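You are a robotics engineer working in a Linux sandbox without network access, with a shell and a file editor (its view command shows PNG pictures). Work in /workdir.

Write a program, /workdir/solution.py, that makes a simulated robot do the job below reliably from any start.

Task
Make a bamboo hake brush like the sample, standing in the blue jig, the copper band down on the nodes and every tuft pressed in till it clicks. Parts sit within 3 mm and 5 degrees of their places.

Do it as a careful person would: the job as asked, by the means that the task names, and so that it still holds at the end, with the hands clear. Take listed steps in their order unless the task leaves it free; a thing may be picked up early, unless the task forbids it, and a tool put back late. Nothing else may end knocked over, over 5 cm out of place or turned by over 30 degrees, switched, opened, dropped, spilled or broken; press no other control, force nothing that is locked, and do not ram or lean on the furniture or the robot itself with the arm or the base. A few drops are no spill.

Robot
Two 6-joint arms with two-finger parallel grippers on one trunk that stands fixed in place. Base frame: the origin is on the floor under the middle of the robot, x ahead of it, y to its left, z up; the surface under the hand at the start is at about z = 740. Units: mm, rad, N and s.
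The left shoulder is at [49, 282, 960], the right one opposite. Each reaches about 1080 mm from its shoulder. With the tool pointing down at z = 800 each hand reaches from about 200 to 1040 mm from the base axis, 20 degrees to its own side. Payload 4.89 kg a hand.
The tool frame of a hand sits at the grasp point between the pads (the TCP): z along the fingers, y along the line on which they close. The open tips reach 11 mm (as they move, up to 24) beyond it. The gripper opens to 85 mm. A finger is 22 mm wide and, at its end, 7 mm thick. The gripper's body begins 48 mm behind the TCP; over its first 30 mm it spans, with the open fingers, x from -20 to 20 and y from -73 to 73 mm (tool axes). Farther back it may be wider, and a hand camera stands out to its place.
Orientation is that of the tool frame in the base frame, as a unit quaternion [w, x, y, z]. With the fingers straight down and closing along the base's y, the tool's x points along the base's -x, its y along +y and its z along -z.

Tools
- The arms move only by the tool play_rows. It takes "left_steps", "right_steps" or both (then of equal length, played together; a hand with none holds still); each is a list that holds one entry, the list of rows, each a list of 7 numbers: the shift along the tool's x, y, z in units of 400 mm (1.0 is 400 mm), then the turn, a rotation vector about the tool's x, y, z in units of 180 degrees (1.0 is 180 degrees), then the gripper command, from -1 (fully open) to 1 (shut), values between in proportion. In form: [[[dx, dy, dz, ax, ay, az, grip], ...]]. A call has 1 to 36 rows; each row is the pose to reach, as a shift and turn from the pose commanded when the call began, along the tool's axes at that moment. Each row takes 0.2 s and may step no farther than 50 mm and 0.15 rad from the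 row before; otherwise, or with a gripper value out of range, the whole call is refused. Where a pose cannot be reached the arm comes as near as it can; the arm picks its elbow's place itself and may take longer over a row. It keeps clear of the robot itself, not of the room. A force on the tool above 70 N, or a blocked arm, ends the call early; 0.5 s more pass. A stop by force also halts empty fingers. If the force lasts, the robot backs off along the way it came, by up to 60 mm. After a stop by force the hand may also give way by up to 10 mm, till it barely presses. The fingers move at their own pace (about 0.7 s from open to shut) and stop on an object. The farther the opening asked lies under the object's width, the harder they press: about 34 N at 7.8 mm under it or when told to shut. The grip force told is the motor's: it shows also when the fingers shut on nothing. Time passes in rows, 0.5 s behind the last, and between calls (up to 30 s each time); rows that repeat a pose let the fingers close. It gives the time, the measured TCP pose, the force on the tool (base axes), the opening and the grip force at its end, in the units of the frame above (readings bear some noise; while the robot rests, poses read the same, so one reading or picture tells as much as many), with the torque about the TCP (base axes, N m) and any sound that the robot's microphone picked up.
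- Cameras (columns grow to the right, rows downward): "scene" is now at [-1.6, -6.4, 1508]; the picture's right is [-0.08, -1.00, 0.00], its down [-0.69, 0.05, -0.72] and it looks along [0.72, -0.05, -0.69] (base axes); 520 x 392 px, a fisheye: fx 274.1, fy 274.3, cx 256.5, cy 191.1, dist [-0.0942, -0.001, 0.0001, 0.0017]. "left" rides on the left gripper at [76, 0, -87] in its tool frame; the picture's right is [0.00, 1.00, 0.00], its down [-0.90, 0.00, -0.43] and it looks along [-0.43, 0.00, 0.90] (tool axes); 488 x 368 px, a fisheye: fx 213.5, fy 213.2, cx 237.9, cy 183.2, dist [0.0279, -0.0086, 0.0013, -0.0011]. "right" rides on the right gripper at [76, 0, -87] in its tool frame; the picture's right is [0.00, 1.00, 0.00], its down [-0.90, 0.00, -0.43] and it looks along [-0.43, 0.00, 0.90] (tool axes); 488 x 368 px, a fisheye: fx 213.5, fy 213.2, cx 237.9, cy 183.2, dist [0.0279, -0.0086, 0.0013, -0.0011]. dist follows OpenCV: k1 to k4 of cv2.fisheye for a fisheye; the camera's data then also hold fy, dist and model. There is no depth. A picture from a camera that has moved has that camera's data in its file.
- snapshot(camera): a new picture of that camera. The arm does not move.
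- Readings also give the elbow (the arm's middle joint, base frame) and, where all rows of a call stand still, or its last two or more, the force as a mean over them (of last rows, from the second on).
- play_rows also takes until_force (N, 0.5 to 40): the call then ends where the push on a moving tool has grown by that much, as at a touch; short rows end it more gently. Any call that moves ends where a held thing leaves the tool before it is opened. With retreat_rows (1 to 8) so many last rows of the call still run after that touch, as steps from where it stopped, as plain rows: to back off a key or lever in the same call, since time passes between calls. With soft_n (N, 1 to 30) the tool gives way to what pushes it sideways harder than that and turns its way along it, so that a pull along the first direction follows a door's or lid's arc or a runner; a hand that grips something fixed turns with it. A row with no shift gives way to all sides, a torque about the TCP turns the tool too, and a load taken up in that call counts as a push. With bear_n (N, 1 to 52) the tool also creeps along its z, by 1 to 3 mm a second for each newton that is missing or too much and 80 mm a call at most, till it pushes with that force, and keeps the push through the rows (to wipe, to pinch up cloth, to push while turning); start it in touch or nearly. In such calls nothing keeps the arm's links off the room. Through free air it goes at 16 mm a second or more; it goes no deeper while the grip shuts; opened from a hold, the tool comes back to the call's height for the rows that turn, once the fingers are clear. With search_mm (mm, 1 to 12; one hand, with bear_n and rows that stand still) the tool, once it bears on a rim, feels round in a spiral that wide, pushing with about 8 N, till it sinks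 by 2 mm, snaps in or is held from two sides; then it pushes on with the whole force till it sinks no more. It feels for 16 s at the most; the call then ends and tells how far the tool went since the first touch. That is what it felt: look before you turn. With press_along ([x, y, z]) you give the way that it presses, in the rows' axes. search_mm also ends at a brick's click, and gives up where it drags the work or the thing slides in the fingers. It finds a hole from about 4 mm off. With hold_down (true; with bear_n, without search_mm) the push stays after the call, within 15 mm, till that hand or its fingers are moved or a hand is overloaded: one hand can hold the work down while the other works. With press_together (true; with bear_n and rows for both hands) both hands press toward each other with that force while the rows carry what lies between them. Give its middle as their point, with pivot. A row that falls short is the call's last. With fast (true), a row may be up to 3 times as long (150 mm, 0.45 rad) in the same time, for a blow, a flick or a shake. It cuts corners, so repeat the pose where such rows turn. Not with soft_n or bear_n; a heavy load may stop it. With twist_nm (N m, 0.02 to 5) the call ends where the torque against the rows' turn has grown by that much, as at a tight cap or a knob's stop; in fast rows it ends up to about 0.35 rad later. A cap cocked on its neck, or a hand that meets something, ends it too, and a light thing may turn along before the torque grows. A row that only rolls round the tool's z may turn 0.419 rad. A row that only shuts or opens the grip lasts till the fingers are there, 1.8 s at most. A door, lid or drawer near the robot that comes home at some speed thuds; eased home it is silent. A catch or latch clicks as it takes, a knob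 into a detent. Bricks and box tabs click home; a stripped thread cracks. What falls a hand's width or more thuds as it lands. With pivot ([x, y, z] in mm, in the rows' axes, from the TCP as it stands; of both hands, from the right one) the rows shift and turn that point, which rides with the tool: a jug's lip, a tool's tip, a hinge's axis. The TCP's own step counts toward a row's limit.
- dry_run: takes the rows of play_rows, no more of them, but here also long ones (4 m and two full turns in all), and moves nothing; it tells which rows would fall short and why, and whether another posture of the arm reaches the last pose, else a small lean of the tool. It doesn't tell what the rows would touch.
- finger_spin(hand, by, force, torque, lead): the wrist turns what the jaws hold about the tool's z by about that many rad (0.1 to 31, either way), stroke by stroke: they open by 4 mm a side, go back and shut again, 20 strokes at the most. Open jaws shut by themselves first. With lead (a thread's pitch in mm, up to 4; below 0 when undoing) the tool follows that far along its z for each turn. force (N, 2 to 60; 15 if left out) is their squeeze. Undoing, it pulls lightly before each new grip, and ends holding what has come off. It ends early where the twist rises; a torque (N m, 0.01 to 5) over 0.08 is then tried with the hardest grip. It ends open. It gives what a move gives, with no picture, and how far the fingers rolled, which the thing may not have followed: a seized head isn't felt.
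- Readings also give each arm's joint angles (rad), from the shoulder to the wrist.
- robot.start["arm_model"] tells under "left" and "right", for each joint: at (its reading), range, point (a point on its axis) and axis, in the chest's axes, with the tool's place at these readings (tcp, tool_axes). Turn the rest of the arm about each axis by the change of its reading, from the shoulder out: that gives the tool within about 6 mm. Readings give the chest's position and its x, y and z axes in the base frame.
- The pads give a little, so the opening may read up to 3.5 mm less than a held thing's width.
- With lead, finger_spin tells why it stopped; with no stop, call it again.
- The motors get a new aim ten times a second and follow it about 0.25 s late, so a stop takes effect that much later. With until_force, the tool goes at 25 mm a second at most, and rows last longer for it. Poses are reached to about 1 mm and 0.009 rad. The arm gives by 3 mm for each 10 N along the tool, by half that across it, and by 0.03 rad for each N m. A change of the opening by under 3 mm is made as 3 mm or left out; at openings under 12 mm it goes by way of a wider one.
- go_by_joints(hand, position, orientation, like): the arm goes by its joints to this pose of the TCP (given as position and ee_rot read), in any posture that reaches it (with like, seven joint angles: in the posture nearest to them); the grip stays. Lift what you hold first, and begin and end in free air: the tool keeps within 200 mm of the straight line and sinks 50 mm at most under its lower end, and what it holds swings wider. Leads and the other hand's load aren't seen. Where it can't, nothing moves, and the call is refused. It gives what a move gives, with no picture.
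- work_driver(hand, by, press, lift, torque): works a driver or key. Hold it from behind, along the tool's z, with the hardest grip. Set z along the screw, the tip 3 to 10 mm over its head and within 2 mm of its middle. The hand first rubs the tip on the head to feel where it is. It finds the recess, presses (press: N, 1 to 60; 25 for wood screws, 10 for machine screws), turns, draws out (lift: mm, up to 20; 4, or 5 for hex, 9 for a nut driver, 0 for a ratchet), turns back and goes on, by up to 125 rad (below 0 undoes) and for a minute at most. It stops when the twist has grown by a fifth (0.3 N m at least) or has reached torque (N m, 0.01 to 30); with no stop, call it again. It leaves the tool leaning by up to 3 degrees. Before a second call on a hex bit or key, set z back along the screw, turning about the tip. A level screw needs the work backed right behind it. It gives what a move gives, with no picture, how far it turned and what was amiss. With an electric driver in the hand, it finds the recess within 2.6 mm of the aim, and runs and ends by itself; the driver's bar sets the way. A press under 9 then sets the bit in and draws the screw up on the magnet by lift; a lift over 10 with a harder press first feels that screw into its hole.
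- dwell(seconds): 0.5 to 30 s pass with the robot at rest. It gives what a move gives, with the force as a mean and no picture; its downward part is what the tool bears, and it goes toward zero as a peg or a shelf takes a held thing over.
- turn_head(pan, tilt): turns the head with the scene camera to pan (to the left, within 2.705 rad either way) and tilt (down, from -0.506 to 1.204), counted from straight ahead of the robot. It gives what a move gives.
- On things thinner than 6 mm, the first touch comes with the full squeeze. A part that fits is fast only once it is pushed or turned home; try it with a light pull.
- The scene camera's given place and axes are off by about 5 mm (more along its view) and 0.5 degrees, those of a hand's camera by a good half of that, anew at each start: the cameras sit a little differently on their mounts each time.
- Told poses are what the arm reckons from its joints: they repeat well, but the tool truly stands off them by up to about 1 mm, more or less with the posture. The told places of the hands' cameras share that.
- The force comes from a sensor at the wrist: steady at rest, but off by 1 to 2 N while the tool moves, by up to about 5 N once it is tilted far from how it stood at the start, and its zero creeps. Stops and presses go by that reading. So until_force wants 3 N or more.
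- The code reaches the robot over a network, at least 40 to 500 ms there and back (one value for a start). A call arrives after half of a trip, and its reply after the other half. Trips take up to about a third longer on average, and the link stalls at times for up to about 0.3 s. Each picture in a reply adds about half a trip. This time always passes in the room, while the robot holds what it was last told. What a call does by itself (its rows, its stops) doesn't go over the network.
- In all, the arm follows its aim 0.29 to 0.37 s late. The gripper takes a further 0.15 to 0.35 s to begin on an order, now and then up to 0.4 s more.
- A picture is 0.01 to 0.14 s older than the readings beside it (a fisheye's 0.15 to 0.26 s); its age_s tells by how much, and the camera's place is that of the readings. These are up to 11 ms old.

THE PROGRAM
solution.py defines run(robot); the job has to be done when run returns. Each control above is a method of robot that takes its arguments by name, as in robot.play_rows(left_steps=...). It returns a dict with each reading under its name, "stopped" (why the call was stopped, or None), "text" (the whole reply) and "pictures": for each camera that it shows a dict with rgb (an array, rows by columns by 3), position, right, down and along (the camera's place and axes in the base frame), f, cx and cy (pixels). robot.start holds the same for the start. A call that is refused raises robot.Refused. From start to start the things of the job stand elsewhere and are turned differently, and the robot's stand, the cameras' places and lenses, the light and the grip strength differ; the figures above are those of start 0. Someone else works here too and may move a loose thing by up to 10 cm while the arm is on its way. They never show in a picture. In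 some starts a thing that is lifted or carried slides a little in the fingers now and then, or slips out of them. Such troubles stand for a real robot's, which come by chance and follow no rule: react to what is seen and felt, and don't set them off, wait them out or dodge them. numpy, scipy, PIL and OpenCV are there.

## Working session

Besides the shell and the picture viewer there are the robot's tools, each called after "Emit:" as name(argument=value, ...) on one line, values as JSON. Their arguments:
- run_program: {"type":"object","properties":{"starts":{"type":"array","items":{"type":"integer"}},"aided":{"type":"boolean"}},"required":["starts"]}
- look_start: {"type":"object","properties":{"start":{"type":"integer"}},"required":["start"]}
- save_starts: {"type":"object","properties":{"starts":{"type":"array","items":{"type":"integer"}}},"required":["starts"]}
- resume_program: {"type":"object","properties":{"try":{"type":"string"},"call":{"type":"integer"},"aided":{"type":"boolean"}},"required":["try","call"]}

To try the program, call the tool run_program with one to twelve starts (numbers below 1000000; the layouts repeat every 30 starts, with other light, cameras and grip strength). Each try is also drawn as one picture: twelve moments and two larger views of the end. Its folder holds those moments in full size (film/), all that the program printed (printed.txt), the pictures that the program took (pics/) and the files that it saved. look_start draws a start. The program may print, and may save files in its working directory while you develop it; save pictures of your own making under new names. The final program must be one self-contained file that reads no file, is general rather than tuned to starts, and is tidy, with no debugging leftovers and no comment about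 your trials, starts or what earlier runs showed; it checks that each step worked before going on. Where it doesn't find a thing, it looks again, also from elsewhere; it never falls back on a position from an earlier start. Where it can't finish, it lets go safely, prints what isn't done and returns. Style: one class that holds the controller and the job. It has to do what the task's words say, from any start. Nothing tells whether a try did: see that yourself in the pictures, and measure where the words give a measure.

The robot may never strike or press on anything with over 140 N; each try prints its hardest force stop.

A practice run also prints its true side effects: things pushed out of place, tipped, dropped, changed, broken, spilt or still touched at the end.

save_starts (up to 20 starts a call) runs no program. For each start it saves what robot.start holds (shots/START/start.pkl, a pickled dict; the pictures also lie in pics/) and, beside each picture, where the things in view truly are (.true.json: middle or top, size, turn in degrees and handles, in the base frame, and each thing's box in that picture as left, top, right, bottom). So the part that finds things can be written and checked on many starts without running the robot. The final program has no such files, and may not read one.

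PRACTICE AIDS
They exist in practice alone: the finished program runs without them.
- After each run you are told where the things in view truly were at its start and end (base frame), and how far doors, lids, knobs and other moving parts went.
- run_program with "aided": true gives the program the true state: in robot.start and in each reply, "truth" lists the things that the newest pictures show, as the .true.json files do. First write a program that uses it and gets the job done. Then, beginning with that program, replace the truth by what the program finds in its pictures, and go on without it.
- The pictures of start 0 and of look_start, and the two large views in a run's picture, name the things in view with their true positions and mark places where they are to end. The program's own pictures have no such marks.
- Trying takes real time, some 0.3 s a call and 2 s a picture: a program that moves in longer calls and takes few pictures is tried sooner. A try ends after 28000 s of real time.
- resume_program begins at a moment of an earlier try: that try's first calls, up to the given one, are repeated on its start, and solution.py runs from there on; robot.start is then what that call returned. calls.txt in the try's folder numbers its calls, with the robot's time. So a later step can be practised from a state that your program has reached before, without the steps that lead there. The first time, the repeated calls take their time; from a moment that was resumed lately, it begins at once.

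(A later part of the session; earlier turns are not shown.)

```bash
cd /workdir; cat dev/cal1.py; cat dev/col2.py; cat dev/col.py; cat summ.py; python3 summ.py
```

```text
import sys,pickle; sys.path.insert(0,'dev')
from cam import *; from mont import mont
from base import *
from scipy.optimize import least_squares
from scipy.ndimage import map_coordinates, gaussian_filter
L=pickle.load(open(sys.argv[1],'rb'))
def fixed(c,m):
    B=np.array([c['right'],c['down'],c['along']]).T
    U,_,V=np.linalg.svd(B);B=U@V
    B2=B@Rot.from_rotvec(m[3:6]/100).as_matrix()
    d=dict(c); d['position']=c['position']+B@m[:3]; d['right'],d['down'],d['along']=B2.T
    if len(m)>6:
        d['f']=c['f']*(1+m[6]/100); d['fy']=c['fy']*(1+m[6]/100)
    return d
def model(cam,j,sz=(75,40,46.6,12.6)):
    R=rz(j[3]/100); o=j[:3]; cl=R.T@(cam-o)
    P=[];T=[];N=[];K=[]
    for k in (0,1):
        for s in (-1,1):
            n=np.zeros(3);n[1-k]=s; t=np.zeros(3);t[k]=1
            hx=(sz[1],sz[0]); 
            for u in np.arange(-hx[k]+5,hx[k]-4.9,4):
                vis=cl@n>hx[1-k]
                if abs(cl@n-hx[1-k])<0 : continue
                P.append(n*hx[1-k]+t*u+[0,0,-26*vis]);T.append(t);N.append(n);K.append(1 if vis else 0)
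            hx=(sz[3],sz[2])
            for u in np.arange(-hx[k]+3,hx[k]-2.9,3):
                if cl@n<hx[1-k]-10:
                    P.append(n*hx[1-k]+t*u);T.append(t);N.append(n);K.append(2)
    return np.array(P),np.array(T),np.array(N),np.array(K)
def measure(c,P,T,N,K,j,rng):
    R=rz(j[3]/100);W=P@R.T+j[:3]
    uv=project(c,W); tv=project(c,W+T@R.T*.1)-uv; n=np.c_[-tv[:,1],tv[:,0]]; n/=np.linalg.norm(n,axis=1)[:,None]
    sg=np.sign(((project(c,W+N@R.T*.1)-uv)*n).sum(1)); n*=sg[:,None]
    s=np.arange(-rng-1,rng+1.01,.25); S=uv[:,None]+n[:,None]*s[None,:,None]
    im=gaussian_filter((c['rgb']/255.)**GAM,(.7,.7,0))
    prof=np.stack([map_coordinates(im[...,k],[S[...,1],S[...,0]],order=3,mode='nearest') for k in range(3)],-1)
    f=np.where((K<2)[:,None],prof[...,0]-prof[...,2],prof.mean(-1))
    g=np.gradient(f,axis=1)[:,4:-4]; s=s[4:-4]
    i=np.clip(g.argmax(1),1,len(s)-2); a=np.arange(len(i))
    y0,y1,y2=g[a,i-1],g[a,i],g[a,i+1]
    off=s[i]+.25*np.clip(.5*(y0-y2)/(y0-2*y1+y2-1e-12),-1,1)
    ok=(y1>0.002)&(abs(off)<rng-.3)
    return uv+n*off[:,None],n,ok
for GAM in (1.0,2.2):
  for h in('left','right'):
    V=[r['pictures'][h] for t,cam,r in L if cam==h and t=='cal']
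    x=np.r_[np.zeros(6),650,-15,775,0,0,0,0,0,0,0,0]
    for it,rng in enumerate((8,4,2,2)):
        M=[]
        for c in V:
            cc=fixed(c,x[:6]); P,T,N,K=model(cc['position'],x[6:10]); q,n,ok=measure(cc,P,T,N,K,x[6:10],rng); M.append((P[ok],N[ok],K[ok],q[ok],n[ok]))
        def res(x,split=False):
            out=[]
            for c,(P,N,K,q,n) in zip(V,M):
                cc=fixed(c,np.r_[x[:6],x[16]]); 
                P2=P+N*np.where(K==2,np.where(abs(N[:,0])>0,x[13],x[14]),0)[:,None]+np.outer(K==1,[0,0,x[15]])
                out.append(((project(cc,P2@rz(x[9]/100).T+x[6:9])-q)*n).sum(1)+x[10:13][K])
            if split: return out
            return np.r_[np.concatenate(out),(x[8]-775)*10,x[16]*(0.01 if it==3 else 100)]
        x=least_squares(res,x,loss='soft_l1',f_scale=.2).x
        if it>=2: print(GAM,h,'mount',np.round(x[:6],2),'jig',np.round(x[6:10],2),'bias',np.round(x[10:13],2),'sz',np.round(x[13:17],2),'rms',np.round([np.median(abs(r))*1.48 for r in res(x,True)],2))
import sys,pickle,json; sys.path.insert(0,'dev')
from cam import *; from mont import mont
def chroma(rgb):
    im=cv2.GaussianBlur(rgb.astype(np.float32),(0,0),0.7)+2
    L=np.log(im); a=L[...,0]-L[...,1]; b=L[...,1]-L[...,2]; v=np.log(im.mean(-1))
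    m=(a>.1)&(a<.32)&(b>.27)&(b<.48)&(v>4.3)
    return a-np.median(a[m]),b-np.median(b[m]),v-np.median(v[m])
def cm(x,r): return cv2.applyColorMap(np.clip(128+x/r*128,0,255).astype(np.uint8),cv2.COLORMAP_JET)[...,::-1]
if __name__=='__main__':
  ims=[]
  for f in sys.argv[1:]:
    c=loadpic(f); a,b,v=chroma(c['rgb']); ims+=[c['rgb'],cm(a,.7),cm(b,.5),cm(v,1.5)]
  mont(ims,'v/a.png',4)
import sys,pickle,json; sys.path.insert(0,'dev')
from cam import *
np.set_printoptions(suppress=True,precision=2,linewidth=200)
def things(s):
    T={}
    for c in ['scene','left','right']:
        for t in json.load(open(f'shots/{s}/pics/000_{c}.true.json'))['things']: T[(t['name'],tuple(t['centre']))]=t
    return list(T.values())
if __name__=='__main__':
  for s in range(30):
    d=pickle.load(open(f'shots/{s}/start.pkl','rb')); T=things(s)
    B=[t for t in T if 'sample' in t['name']][0]['centre']; J=np.array([B[0]-120,B[1]+305,749])
    for h in ('left','right'):
        c=d['pictures'][h]; im=c['rgb'].astype(float)
        def col(P):
            uv=np.round(project(c,J+np.array(P,float))).astype(int); uv=uv[(uv[:,0]>0)&(uv[:,0]<488)&(uv[:,1]>0)&(uv[:,1]<368)]
            return np.median(im[uv[:,1],uv[:,0]],0)
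        sg=1 if h=='left' else -1
        w=col([[x,sg*y,0] for x in range(-150,60,10) for y in range(100,400,10)])
        j=col([[x,y,26] for x in (-28,28) for y in range(-60,60,5)])
        t=col([[x,sg*y,-9] for x in range(-280,-200,10) for y in range(100,400,10)])
        g=im.mean(-1); m=cv2.GaussianBlur(g,(0,0),2)
        f=lambda v:np.array([np.log(v.mean()/w.mean()),np.log(v[0]/v[1]/(w[0]/w[1])),np.log(v[1]/v[2]/(w[1]/w[2]))])
        print(s,h[0],'wood',w,'jig',j,f(j),'table',f(t),'noise %.1f'%(1.48*np.median(abs(g-m)[60:120,150:330])),'sharp %.0f'%np.percentile(np.hypot(*np.gradient(g/w.mean()*100))[200:300],99.5))
import json,pickle
for s in range(30):
    d=pickle.load(open(f'shots/{s}/start.pkl','rb'))
    T={}
    for c in ['scene','left','right']:
        for t in json.load(open(f'shots/{s}/pics/000_{c}.true.json'))['things']:
            T[(t['name'],tuple(t['centre']))]=t
    print('==',s,'L',d['left_position'],'R',d['right_position'])
    out={}
    for (n,c),t in T.items():
        out.setdefault(n,[]).append(f"({c[0]:.0f},{c[1]:.0f},{c[2]:.0f} y{t.get('yaw',0):.0f}"+(f" t{t['tilt']}" if t.get('tilt') else '')+")"+('' if n in('goat hair tuft','bamboo pipe') else str([int(v) for v in t.get('size',[])])))
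    for n,v in out.items(): print('  ',n.split()[-1],' '.join(v))
== 0 L [625.0, 240.6, 1026.7] R [540.8, -309.3, 1019.8]
   bar (794,-99,763 y-153)[92, 24, 28]
   pipe (610,325,813 y-90) (610,277,813 y-90) (610,229,813 y-90) (610,181,813 y-90) (610,133,813 y-90)
   band (714,-192,756 y-139)[90, 23, 15]
   tuft (570,-348,773 y123) (527,-37,773 y-169) (523,-74,773 y-157) (606,-410,756 y-10 t88) (587,-419,773 y93)
   brush (770,-320,835 y-90)[92, 24, 164]
   jig (650,-15,762 y-90)[150, 80, 26]
   board (650,-15,758 y-90)[900, 340, 37]
   smock (689,582,772 y0)[]
== 1 L [646.6, 350.9, 1032.5] R [540.0, -150.1, 1097.2]
   bar (808,49,763 y-170)[92, 24, 28]
   pipe (610,375,813 y-90) (610,327,813 y-90) (610,279,813 y-90) (610,231,813 y-90) (610,183,813 y-90)
   band (793,184,756 y-54)[90, 23, 15]
   tuft (610,-113,780 y-90) (575,-363,773 y-109) (582,-302,773 y180) (611,-372,773 y-142) (610,-305,780 y-90)
   brush (770,-270,835 y-90)[92, 24, 164]
   smock (689,632,772 y0)[]
   jig (650,35,762 y-90)[150, 80, 26]
   board (650,35,758 y-90)[900, 340, 37]
== 2 L [543.0, 140.2, 1015.3] R [638.2, -324.1, 1019.6]
   bar (669,115,763 y-97)[92, 24, 28]
   pipe (610,275,813 y-90) (610,227,813 y-90) (610,179,813 y-90) (610,131,813 y-90) (610,83,813 y-90)
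   band (778,-128,756 y-106)[90, 23, 15]
   tuft (542,-95,773 y13) (577,-388,773 y176) (610,-309,780 y-90) (608,-448,773 y127) (614,-491,773 y-144)
   brush (770,-370,835 y-90)[92, 24, 164]
   jig (650,-65,762 y-90)[150, 80, 26]
   board (650,-65,758 y-90)[900, 340, 37]
== 3 L [625.4, 252.2, 1086.9] R [666.9, -316.4, 1032.1]
   bar (857,-31,763 y88)[92, 24, 28]
   pipe (660,325,813 y-90) (660,277,813 y-90) (660,229,813 y-90) (660,181,813 y-90) (660,133,813 y-90)
   band (777,-140,756 y-156)[90, 23, 15]
   tuft (646,-451,773 y41) (622,-345,773 y-63) (660,-259,780 y-90) (635,-398,773 y149) (615,-96,773 y-81)
   brush (820,-320,835 y-90)[92, 24, 164]
   jig (700,-15,762 y-90)[150, 80, 26]
   board (700,-15,758 y-90)[900, 340, 37]
== 4 L [571.5, 332.6, 1073.7] R [601.4, -185.4, 1073.1]
   bar (683,165,763 y-118)[92, 24, 28]
   pipe (610,325,813 y-90) (610,277,813 y-90) (610,229,813 y-90) (610,181,813 y-90) (610,133,813 y-90)
   band (783,-8,756 y46)[90, 23, 15]
   tuft (606,-408,773 y-37) (610,-211,780 y-90) (610,-259,780 y-90) (610,-307,780 y-90) (610,-355,780 y-90)
   brush (770,-320,835 y-90)[92, 24, 164]
   jig (650,-15,762 y-90)[150, 80, 26]
   board (650,-15,758 y-90)[900, 340, 37]
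   smock (689,582,772 y0)[]
== 5 L [549.6, 256.4, 1025.1] R [503.3, -245.9, 1088.9]
   bar (858,223,763 y-167)[92, 24, 28]
   pipe (660,375,813 y-90) (660,327,813 y-90) (660,279,813 y-90) (660,231,813 y-90) (660,183,813 y-90)
   band (831,-131,756 y-61)[90, 23, 15]
   tuft (602,-38,773 y154) (656,-344,773 y-94) (628,-293,773 y-62) (660,-257,780 y-90) (647,-404,773 y35)
   jig (700,35,762 y-90)[150, 80, 26]
   board (700,35,758 y-90)[900, 340, 37]
   brush (820,-270,835 y-90)[92, 24, 164]
== 6 L [523.8, 199.7, 1070.7] R [621.7, -267.5, 1001.0]
   bar (850,8,763 y34)[92, 24, 28]
   pipe (660,375,813 y-90) (660,327,813 y-90) (660,279,813 y-90) (660,231,813 y-90) (660,183,813 y-90)
   band (834,-89,756 y32)[90, 23, 15]
   tuft (591,6,773 y-85) (628,-32,773 y-44) (595,-53,773 y77) (634,-361,756 y-15 t88) (648,-404,773 y-17)
   brush (820,-270,835 y-90)[92, 24, 164]
   jig (700,35,762 y-90)[150, 80, 26]
   board (700,35,758 y-90)[900, 340, 37]
== 7 L [586.4, 277.6, 1072.7] R [717.0, -362.4, 1007.7]
   bar (863,107,763 y119)[92, 24, 28]
   pipe (710,375,813 y-90) (710,327,813 y-90) (710,279,813 y-90) (710,231,813 y-90) (710,183,813 y-90)
   band (855,-91,756 y-160)[90, 23, 15]
   tuft (710,-113,780 y-90) (710,-161,780 y-90) (697,-347,773 y89) (675,-383,773 y105) (657,-309,756 y-94 t88)
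   brush (870,-270,835 y-90)[92, 24, 164]
   jig (750,35,762 y-90)[150, 80, 26]
   board (750,35,758 y-90)[900, 340, 37]
== 8 L [576.7, 226.8, 1083.0] R [511.3, -229.6, 1094.5]
   bar (710,115,763 y-19)[92, 24, 28]
   pipe (610,325,813 y-90) (610,277,813 y-90) (610,229,813 y-90) (610,181,813 y-90) (610,133,813 y-90)
   band (722,-210,756 y-118)[90, 23, 15]
   tuft (563,-94,773 y70) (597,-108,756 y-176 t88) (610,-259,780 y-90) (580,-372,773 y30) (612,-394,773 y104)
   brush (770,-320,835 y-90)[92, 24, 164]
   jig (650,-15,762 y-90)[150, 80, 26]
   board (650,-15,758 y-90)[900, 340, 37]
== 9 L [534.1, 170.9, 1080.5] R [522.0, -204.0, 1101.0]
   bar (846,130,763 y165)[92, 24, 28]
   pipe (660,275,813 y-90) (660,227,813 y-90) (660,179,813 y-90) (660,131,813 y-90) (660,83,813 y-90)
   band (842,-96,756 y-86)[90, 23, 15]
   tuft (568,-132,773 y85) (660,-261,780 y-90) (647,-176,773 y54) (635,-435,773 y1) (660,-405,780 y-90)
   jig (700,-65,762 y-90)[150, 80, 26]
   board (700,-65,758 y-90)[900, 340, 37]
   brush (820,-370,835 y-90)[92, 24, 164]
== 10 L [566.3, 268.0, 1081.5] R [521.4, -205.4, 1077.7]
   bar (798,-72,763 y114)[92, 24, 28]
   pipe (610,325,813 y-90) (610,277,813 y-90) (610,229,813 y-90) (610,181,813 y-90) (610,133,813 y-90)
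   band (781,61,756 y23)[90, 23, 15]
   tuft (573,-387,773 y-115) (576,-96,773 y166) (610,-259,780 y-90) (591,-425,773 y-1) (574,-329,773 y-75)
   brush (770,-320,835 y-90)[92, 24, 164]
   jig (650,-15,762 y-90)[150, 80, 26]
   board (650,-15,758 y-90)[900, 340, 37]
== 11 L [509.5, 234.1, 1098.1] R [520.3, -209.1, 1046.4]
   bar (792,189,763 y61)[92, 24, 28]
   pipe (610,325,813 y-90) (610,277,813 y-90) (610,229,813 y-90) (610,181,813 y-90) (610,133,813 y-90)
   band (801,-40,756 y78)[90, 23, 15]
   tuft (610,-163,780 y-90) (571,-377,773 y-138) (610,-259,780 y-90) (595,-429,773 y121) (610,-123,773 y-90)
   brush (770,-320,835 y-90)[92, 24, 164]
   jig (650,-15,762 y-90)[150, 80, 26]
   board (650,-15,758 y-90)[900, 340, 37]
== 12 L [595.6, 281.1, 1090.4] R [705.9, -286.0, 1017.7]
   bar (787,-95,763 y24)[92, 24, 28]
   pipe (610,375,813 y-90) (610,327,813 y-90) (610,279,813 y-90) (610,231,813 y-90) (610,183,813 y-90)
   band (814,44,756 y108)[90, 23, 15]
   tuft (569,-15,773 y-106) (601,-56,756 y-167 t88) (570,-48,773 y51) (531,-4,773 y124) (580,-289,773 y115)
   brush (770,-270,835 y-90)[92, 24, 164]
   jig (650,35,762 y-90)[150, 80, 26]
   board (650,35,758 y-90)[900, 340, 37]
== 13 L [592.7, 263.2, 1044.0] R [559.7, -290.8, 1014.3]
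   bar (762,190,763 y-50)[92, 24, 28]
   pipe (660,325,813 y-90) (660,277,813 y-90) (660,229,813 y-90) (660,181,813 y-90) (660,133,813 y-90)
   band (850,-118,756 y-177)[90, 23, 15]
   tuft (658,-443,773 y-47) (593,-61,773 y-162) (660,-259,780 y-90) (650,-127,773 y-17) (634,-392,773 y-69)
   brush (820,-320,835 y-90)[92, 24, 164]
   jig (700,-15,762 y-90)[150, 80, 26]
   board (700,-15,758 y-90)[900, 340, 37]
   smock (739,582,772 y0)[]
== 14 L [520.9, 206.7, 1014.4] R [583.4, -253.5, 996.6]
   bar (777,-3,763 y-10)[92, 24, 28]
   pipe (610,325,813 y-90) (610,277,813 y-90) (610,229,813 y-90) (610,181,813 y-90) (610,133,813 y-90)
   band (681,-209,756 y33)[90, 23, 15]
   tuft (556,-41,773 y170) (513,-56,773 y-166) (610,-259,780 y-90) (561,-104,773 y-60) (592,-402,773 y88)
   brush (770,-320,835 y-90)[92, 24, 164]
   jig (650,-15,762 y-90)[150, 80, 26]
   board (650,-15,758 y-90)[900, 340, 37]
== 15 L [500.2, 252.9, 1069.4] R [595.3, -210.0, 1081.4]
   bar (802,73,763 y-62)[92, 24, 28]
   pipe (610,325,813 y-90) (610,277,813 y-90) (610,229,813 y-90) (610,181,813 y-90) (610,133,813 y-90)
   band (719,-207,756 y3)[90, 23, 15]
   tuft (597,-393,773 y-44) (579,-426,773 y131) (580,-97,773 y-7) (610,-307,780 y-90) (610,-355,780 y-90)
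   brush (770,-320,835 y-90)[92, 24, 164]
   jig (650,-15,762 y-90)[150, 80, 26]
   board (650,-15,758 y-90)[900, 340, 37]
== 16 L [542.2, 383.8, 1073.1] R [549.1, -110.5, 1053.3]
   bar (792,2,763 y38)[92, 24, 28]
   pipe (610,375,813 y-90) (610,327,813 y-90) (610,279,813 y-90) (610,231,813 y-90) (610,183,813 y-90)
   band (743,184,756 y-109)[90, 23, 15]
   tuft (612,-63,773 y-49) (573,-45,773 y-119) (511,-44,773 y155) (575,-375,773 y44) (610,-305,780 y-90)
   jig (650,35,762 y-90)[150, 80, 26]
   board (650,35,758 y-90)[900, 340, 37]
   brush (770,-270,835 y-90)[92, 24, 164]
   smock (689,632,772 y0)[]
== 17 L [534.0, 168.4, 1081.1] R [529.6, -344.7, 1089.6]
   bar (760,-173,763 y22)[92, 24, 28]
   pipe (610,225,813 y-90) (610,177,813 y-90) (610,129,813 y-90) (610,81,813 y-90) (610,33,813 y-90)
   band (768,10,756 y-173)[90, 23, 15]
   tuft (577,-505,773 y100) (610,-311,780 y-90) (514,-165,773 y119) (611,-519,773 y25) (610,-455,780 y-90)
   brush (770,-420,835 y-90)[92, 24, 164]
   jig (650,-115,762 y-90)[150, 80, 26]
   board (650,-115,758 y-90)[900, 340, 37]
== 18 L [647.1, 244.9, 1035.4] R [716.0, -260.7, 998.6]
   bar (761,67,763 y-97)[92, 24, 28]
   pipe (610,325,813 y-90) (610,277,813 y-90) (610,229,813 y-90) (610,181,813 y-90) (610,133,813 y-90)
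   band (682,-218,756 y-37)[90, 23, 15]
   tuft (562,-67,773 y-50) (610,-211,780 y-90) (591,-107,756 y176 t88) (577,-403,773 y-79) (610,-355,780 y-90)
   brush (770,-320,835 y-90)[92, 24, 164]
   jig (650,-15,762 y-90)[150, 80, 26]
   board (650,-15,758 y-90)[900, 340, 37]
   smock (689,582,772 y0)[]
== 19 L [549.0, 257.0, 1033.6] R [586.9, -177.0, 1032.7]
   bar (779,130,763 y-84)[92, 24, 28]
   pipe (710,325,813 y-90) (710,277,813 y-90) (710,229,813 y-90) (710,181,813 y-90) (710,133,813 y-90)
   band (870,114,756 y-90)[90, 23, 15]
   tuft (645,-74,773 y-166) (710,-211,780 y-90) (681,-78,773 y48) (710,-427,773 y71) (710,-355,780 y-90)
   jig (750,-15,762 y-90)[150, 80, 26]
   board (750,-15,758 y-90)[900, 340, 37]
   brush (870,-320,835 y-90)[92, 24, 164]
== 20 L [670.5, 427.7, 1082.8] R [514.6, -223.0, 1075.5]
   bar (870,176,763 y-143)[92, 24, 28]
   pipe (710,375,813 y-90) (710,327,813 y-90) (710,279,813 y-90) (710,231,813 y-90) (710,183,813 y-90)
   band (854,-88,756 y-19)[90, 23, 15]
   tuft (633,-18,773 y-119) (619,-55,773 y156) (653,-52,773 y-118) (710,-257,780 y-90) (703,-352,773 y-166)
   smock (789,632,772 y0)[]
   brush (870,-270,835 y-90)[92, 24, 164]
== 21 L [542.1, 143.3, 1079.8] R [640.5, -339.6, 1027.8]
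   bar (792,20,763 y88)[92, 24, 28]
   pipe (610,225,813 y-90) (610,177,813 y-90) (610,129,813 y-90) (610,81,813 y-90) (610,33,813 y-90)
   band (776,-214,756 y-146)[90, 23, 15]
   tuft (527,-141,773 y67) (589,-140,773 y11) (610,-359,780 y-90) (589,-541,773 y172) (579,-468,773 y113)
   brush (770,-420,835 y-90)[92, 24, 164]
   jig (650,-115,762 y-90)[150, 80, 26]
   board (650,-115,758 y-90)[900, 340, 37]
== 22 L [672.4, 238.6, 1010.2] R [671.4, -300.6, 1066.4]
   bar (818,31,763 y-179)[92, 24, 28]
   pipe (660,225,813 y-90) (660,177,813 y-90) (660,129,813 y-90) (660,81,813 y-90) (660,33,813 y-90)
   band (854,-30,756 y-10)[90, 23, 15]
   tuft (568,-139,773 y168) (625,-181,773 y110) (660,-359,780 y-90) (654,-503,773 y39) (660,-455,780 y-90)
   brush (820,-420,835 y-90)[92, 24, 164]
   smock (739,482,772 y0)[]
   jig (700,-115,762 y-90)[150, 80, 26]
   board (700,-115,758 y-90)[900, 340, 37]
== 23 L [573.2, 163.2, 1003.3] R [549.2, -280.2, 1101.7]
   bar (819,114,763 y-40)[92, 24, 28]
   pipe (610,325,813 y-90) (610,277,813 y-90) (610,229,813 y-90) (610,181,813 y-90) (610,133,813 y-90)
   band (781,-158,756 y-40)[90, 23, 15]
   tuft (573,-95,773 y-149) (518,-56,773 y-157) (610,-259,780 y-90) (607,-126,773 y140) (605,-395,773 y138)
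   jig (650,-15,762 y-90)[150, 80, 26]
   board (650,-15,758 y-90)[900, 340, 37]
   brush (770,-320,835 y-90)[92, 24, 164]
== 24 L [669.6, 200.2, 1026.1] R [619.8, -335.8, 1072.4]
   bar (868,-65,763 y-94)[92, 24, 28]
   pipe (660,275,813 y-90) (660,227,813 y-90) (660,179,813 y-90) (660,131,813 y-90) (660,83,813 y-90)
   band (800,-13,756 y-87)[90, 23, 15]
   tuft (601,-90,773 y-2) (657,-176,773 y-37) (660,-309,780 y-90) (628,-381,773 y-122) (654,-462,773 y98)
   brush (820,-370,835 y-90)[92, 24, 164]
   jig (700,-65,762 y-90)[150, 80, 26]
   board (700,-65,758 y-90)[900, 340, 37]
   smock (739,532,772 y0)[]
== 25 L [659.9, 363.6, 1010.6] R [556.3, -72.4, 1048.4]
   bar (796,270,763 y93)[92, 24, 28]
   pipe (610,425,813 y-90) (610,377,813 y-90) (610,329,813 y-90) (610,281,813 y-90) (610,233,813 y-90)
   band (737,-48,756 y176)[90, 23, 15]
   tuft (579,-275,773 y85) (562,53,773 y-86) (599,-8,756 y-177 t88) (610,-207,780 y-90) (609,-335,773 y-177)
   jig (650,85,762 y-90)[150, 80, 26]
   brush (770,-220,835 y-90)[92, 24, 164]
   board (650,85,758 y-90)[900, 340, 37]
   smock (689,682,772 y0)[]
== 26 L [675.4, 313.4, 1076.9] R [619.9, -271.1, 994.3]
   bar (848,139,763 y-111)[92, 24, 28]
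   pipe (660,275,813 y-90) (660,227,813 y-90) (660,179,813 y-90) (660,131,813 y-90) (660,83,813 y-90)
   band (815,-207,756 y4)[90, 23, 15]
   tuft (596,-90,773 y-97) (637,-104,756 y15 t88) (594,-152,773 y28) (626,-429,773 y114) (655,-157,756 y13 t88)
   brush (820,-370,835 y-90)[92, 24, 164]
   jig (700,-65,762 y-90)[150, 80, 26]
   board (700,-65,758 y-90)[900, 340, 37]
   smock (739,532,772 y0)[]
== 27 L [696.1, 306.3, 1038.0] R [665.2, -306.8, 1058.3]
   bar (724,89,763 y90)[92, 24, 28]
   pipe (610,425,813 y-90) (610,377,813 y-90) (610,329,813 y-90) (610,281,813 y-90) (610,233,813 y-90)
   band (730,-99,756 y83)[90, 23, 15]
   tuft (564,56,773 y110) (610,-111,780 y-90) (576,-316,773 y-141) (574,-235,773 y-123) (610,-255,780 y-90)
   brush (770,-220,835 y-90)[92, 24, 164]
   jig (650,85,762 y-90)[150, 80, 26]
   board (650,85,758 y-90)[900, 340, 37]
== 28 L [536.4, 164.0, 1082.2] R [597.1, -318.4, 1075.1]
   bar (769,-216,763 y-14)[92, 24, 28]
   pipe (610,275,813 y-90) (610,227,813 y-90) (610,179,813 y-90) (610,131,813 y-90) (610,83,813 y-90)
   band (664,-198,756 y121)[90, 23, 15]
   tuft (610,-213,780 y-90) (610,-261,780 y-90) (578,-133,773 y-116) (610,-357,780 y-90) (579,-452,773 y-142)
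   brush (770,-370,835 y-90)[92, 24, 164]
   jig (650,-65,762 y-90)[150, 80, 26]
   board (650,-65,758 y-90)[900, 340, 37]
== 29 L [523.2, 201.0, 1056.9] R [662.0, -332.1, 1099.9]
   bar (730,137,763 y-68)[92, 24, 28]
   pipe (660,275,813 y-90) (660,227,813 y-90) (660,179,813 y-90) (660,131,813 y-90) (660,83,813 y-90)
   band (833,-170,756 y163)[90, 23, 15]
   tuft (604,-89,773 y117) (661,-494,773 y150) (660,-309,780 y-90) (660,-357,780 y-90) (660,-405,780 y-90)
   brush (820,-370,835 y-90)[92, 24, 164]
   jig (700,-65,762 y-90)[150, 80, 26]
   board (700,-65,758 y-90)[900, 340, 37]
```

```bash
cd /workdir; ls runs/004_start0 runs/004_start0/pics | head -60; ls runs/006_start0/pics | head -80; ls runs/007_start0/pics; cat dev/mont.py; cat dev/e3.py
```

```text
runs/004_start0:
calls.txt
film
film.png
log.pkl
pics
printed.txt
solution.py

runs/004_start0/pics:
000_left.json
000_left.png
000_right.json
000_right.png
000_scene.json
000_scene.png
003_right.json
003_right.png
006_right.json
006_right.png
008_right.json
008_right.png
010_right.json
010_right.png
014_right.json
014_right.png
016_right.json
016_right.png
021_right.json
021_right.png
023_right.json
023_right.png
025_right.json
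025_right.png
029_left.json
029_left.png
033_left.json
033_left.png
035_left.json
035_left.png
000_left.json
000_left.png
000_right.json
000_right.png
000_scene.json
000_scene.png
020_left.json
020_left.png
024_left.json
024_left.png
029_scene.json
029_scene.png
040_left.json
040_left.png
054_left.json
054_left.png
069_left.json
069_left.png
083_left.json
083_left.png
097_left.json
097_left.png
102_scene.json
102_scene.png
104_left.json
104_left.png
115_right.json
115_right.png
118_right.json
118_right.png
124_scene.json
124_scene.png
129_right.json
129_right.png
133_right.json
133_right.png
155_right.json
155_right.png
161_right.json
161_right.png
164_right.json
164_right.png
177_right.json
177_right.png
183_right.json
183_right.png
187_right.json
187_right.png
200_right.json
200_right.png
import sys
from PIL import Image, ImageDraw
def mont(files,out,cols=3,scale=1.0,crop=None):
    ims=[]
    for f in files:
        im=Image.open(f).convert('RGB') if isinstance(f,str) else Image.fromarray(f)
        if crop: im=im.crop(crop)
        im=im.resize((int(im.width*scale),int(im.height*scale)),Image.BICUBIC)
        if isinstance(f,str): ImageDraw.Draw(im).text((3,3),f.split('/')[-1],fill=(255,255,0))
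        ims.append(im)
    w=max(i.width for i in ims);h=max(i.height for i in ims)
    W=Image.new('RGB',(w*cols,h*((len(ims)+cols-1)//cols)))
    for k,im in enumerate(ims): W.paste(im,((k%cols)*w,(k//cols)*h))
    W.save(out)
if __name__=='__main__':
    mont(sys.argv[4:],sys.argv[1],int(sys.argv[2]),float(sys.argv[3]))
def run(robot):
    c = Ctl(robot)
    h = 'left'
    for k in range(4):
        c.go(h, [650, 0, 1000], DOWN, hold=2); c.show(h, 'same')
    for k in range(6):
        c.go(h, [650, 0, 998 - 2 * k], DOWN, hold=2); c.show(h, 'step')
    c.last = robot.dwell(seconds=1); c.show(h, 'dwell')
    J = np.array([649.9, -15.0, 775])
    R = rz(27 * D) @ DOWN
    c.go(h, [794, -99, 850], R, width=45)
    c.go(h, [794, -99, 777 - 12 + 24.5], R, hold=2); c.show(h, 'at bar')
    c.go(h, c.cmd[h][0], width=0, hold=5); c.show(h, 'grip')
    c.go(h, [794, -99, 860]); c.show(h, 'up'); c.snap(h, 'barheld')
    R = rz(90 * D) @ DOWN
    zt = 775 + 28 - 12 + 24.5
    c.go(h, [J[0], J[1], 860], R)
    c.go(h, [J[0], J[1], zt + 4], R, hold=2); c.show(h, 'over'); c.snap(h, 'barover')
    c.go(h, [J[0], J[1], zt - 14], R, step=2, until_force=5); c.show(h, 'in')
    c.go(h, c.cmd[h][0], width=40, hold=4); c.show(h, 'open')
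    c.go(h, [J[0], J[1], 900]); tr(c, 'bar')
    c.go(h, [J[0], J[1] + 50, 950], R, width=30)
    for i in range(5):
        py = 133 + 48 * i
        zg = 873 - 30 + 24.5
        c.go(h, [610, py, 950], R)
        c.go(h, [610, py, zg], R, hold=2); c.show(h, 'at pipe')
        c.go(h, c.cmd[h][0], width=0, hold=5); c.show(h, 'grip')
        c.go(h, [610, py, zg + 35], step=10); c.show(h, 'up')
        hy = J[1] + (i - 2) * 16.6
        c.go(h, [610, py, zg + 130])
        c.go(h, [J[0], hy, zg + 130])
        c.go(h, [J[0], hy, zg + 28 + 4], hold=2); c.show(h, 'over'); c.snap(h, 'pipeover')
        c.go(h, [J[0], hy, zg], step=2, until_force=4); c.show(h, 'in')
        c.go(h, c.cmd[h][0], width=30, hold=4); c.show(h, 'open')
        c.go(h, [J[0], hy, 950])
    tr(c, 'bar pipe')
    c.go(h, [J[0] + 76, J[1], 915], DOWN, width=85, hold=3); c.snap(h, 'tops')
    c.go(h, [650, 250, 1000], DOWN)
    c.save()
```

View /workdir/start0/pics/000_scene.png

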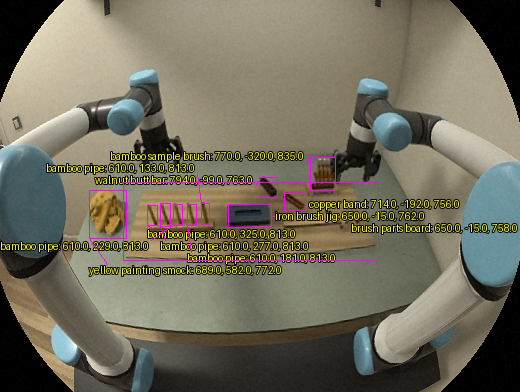

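```bash
cd /workdir; python3 dev/mont.py v/a.png 3 1.2 runs/004_start0/pics/0{03,06,08,10,14,16,21,23,25}_right.png; python3 dev/mont.py v/b.png 3 1.2 runs/004_start0/pics/0{29,33,35}_left.png runs/006_start0/pics/{020,024,040,054,097,104}_left.png; python3 dev/mont.py v/c.png 3 1.2 runs/007_start0/pics/{115,118,129,133,155,161,164,187,200}_right.png
```

```text
(no output)
```

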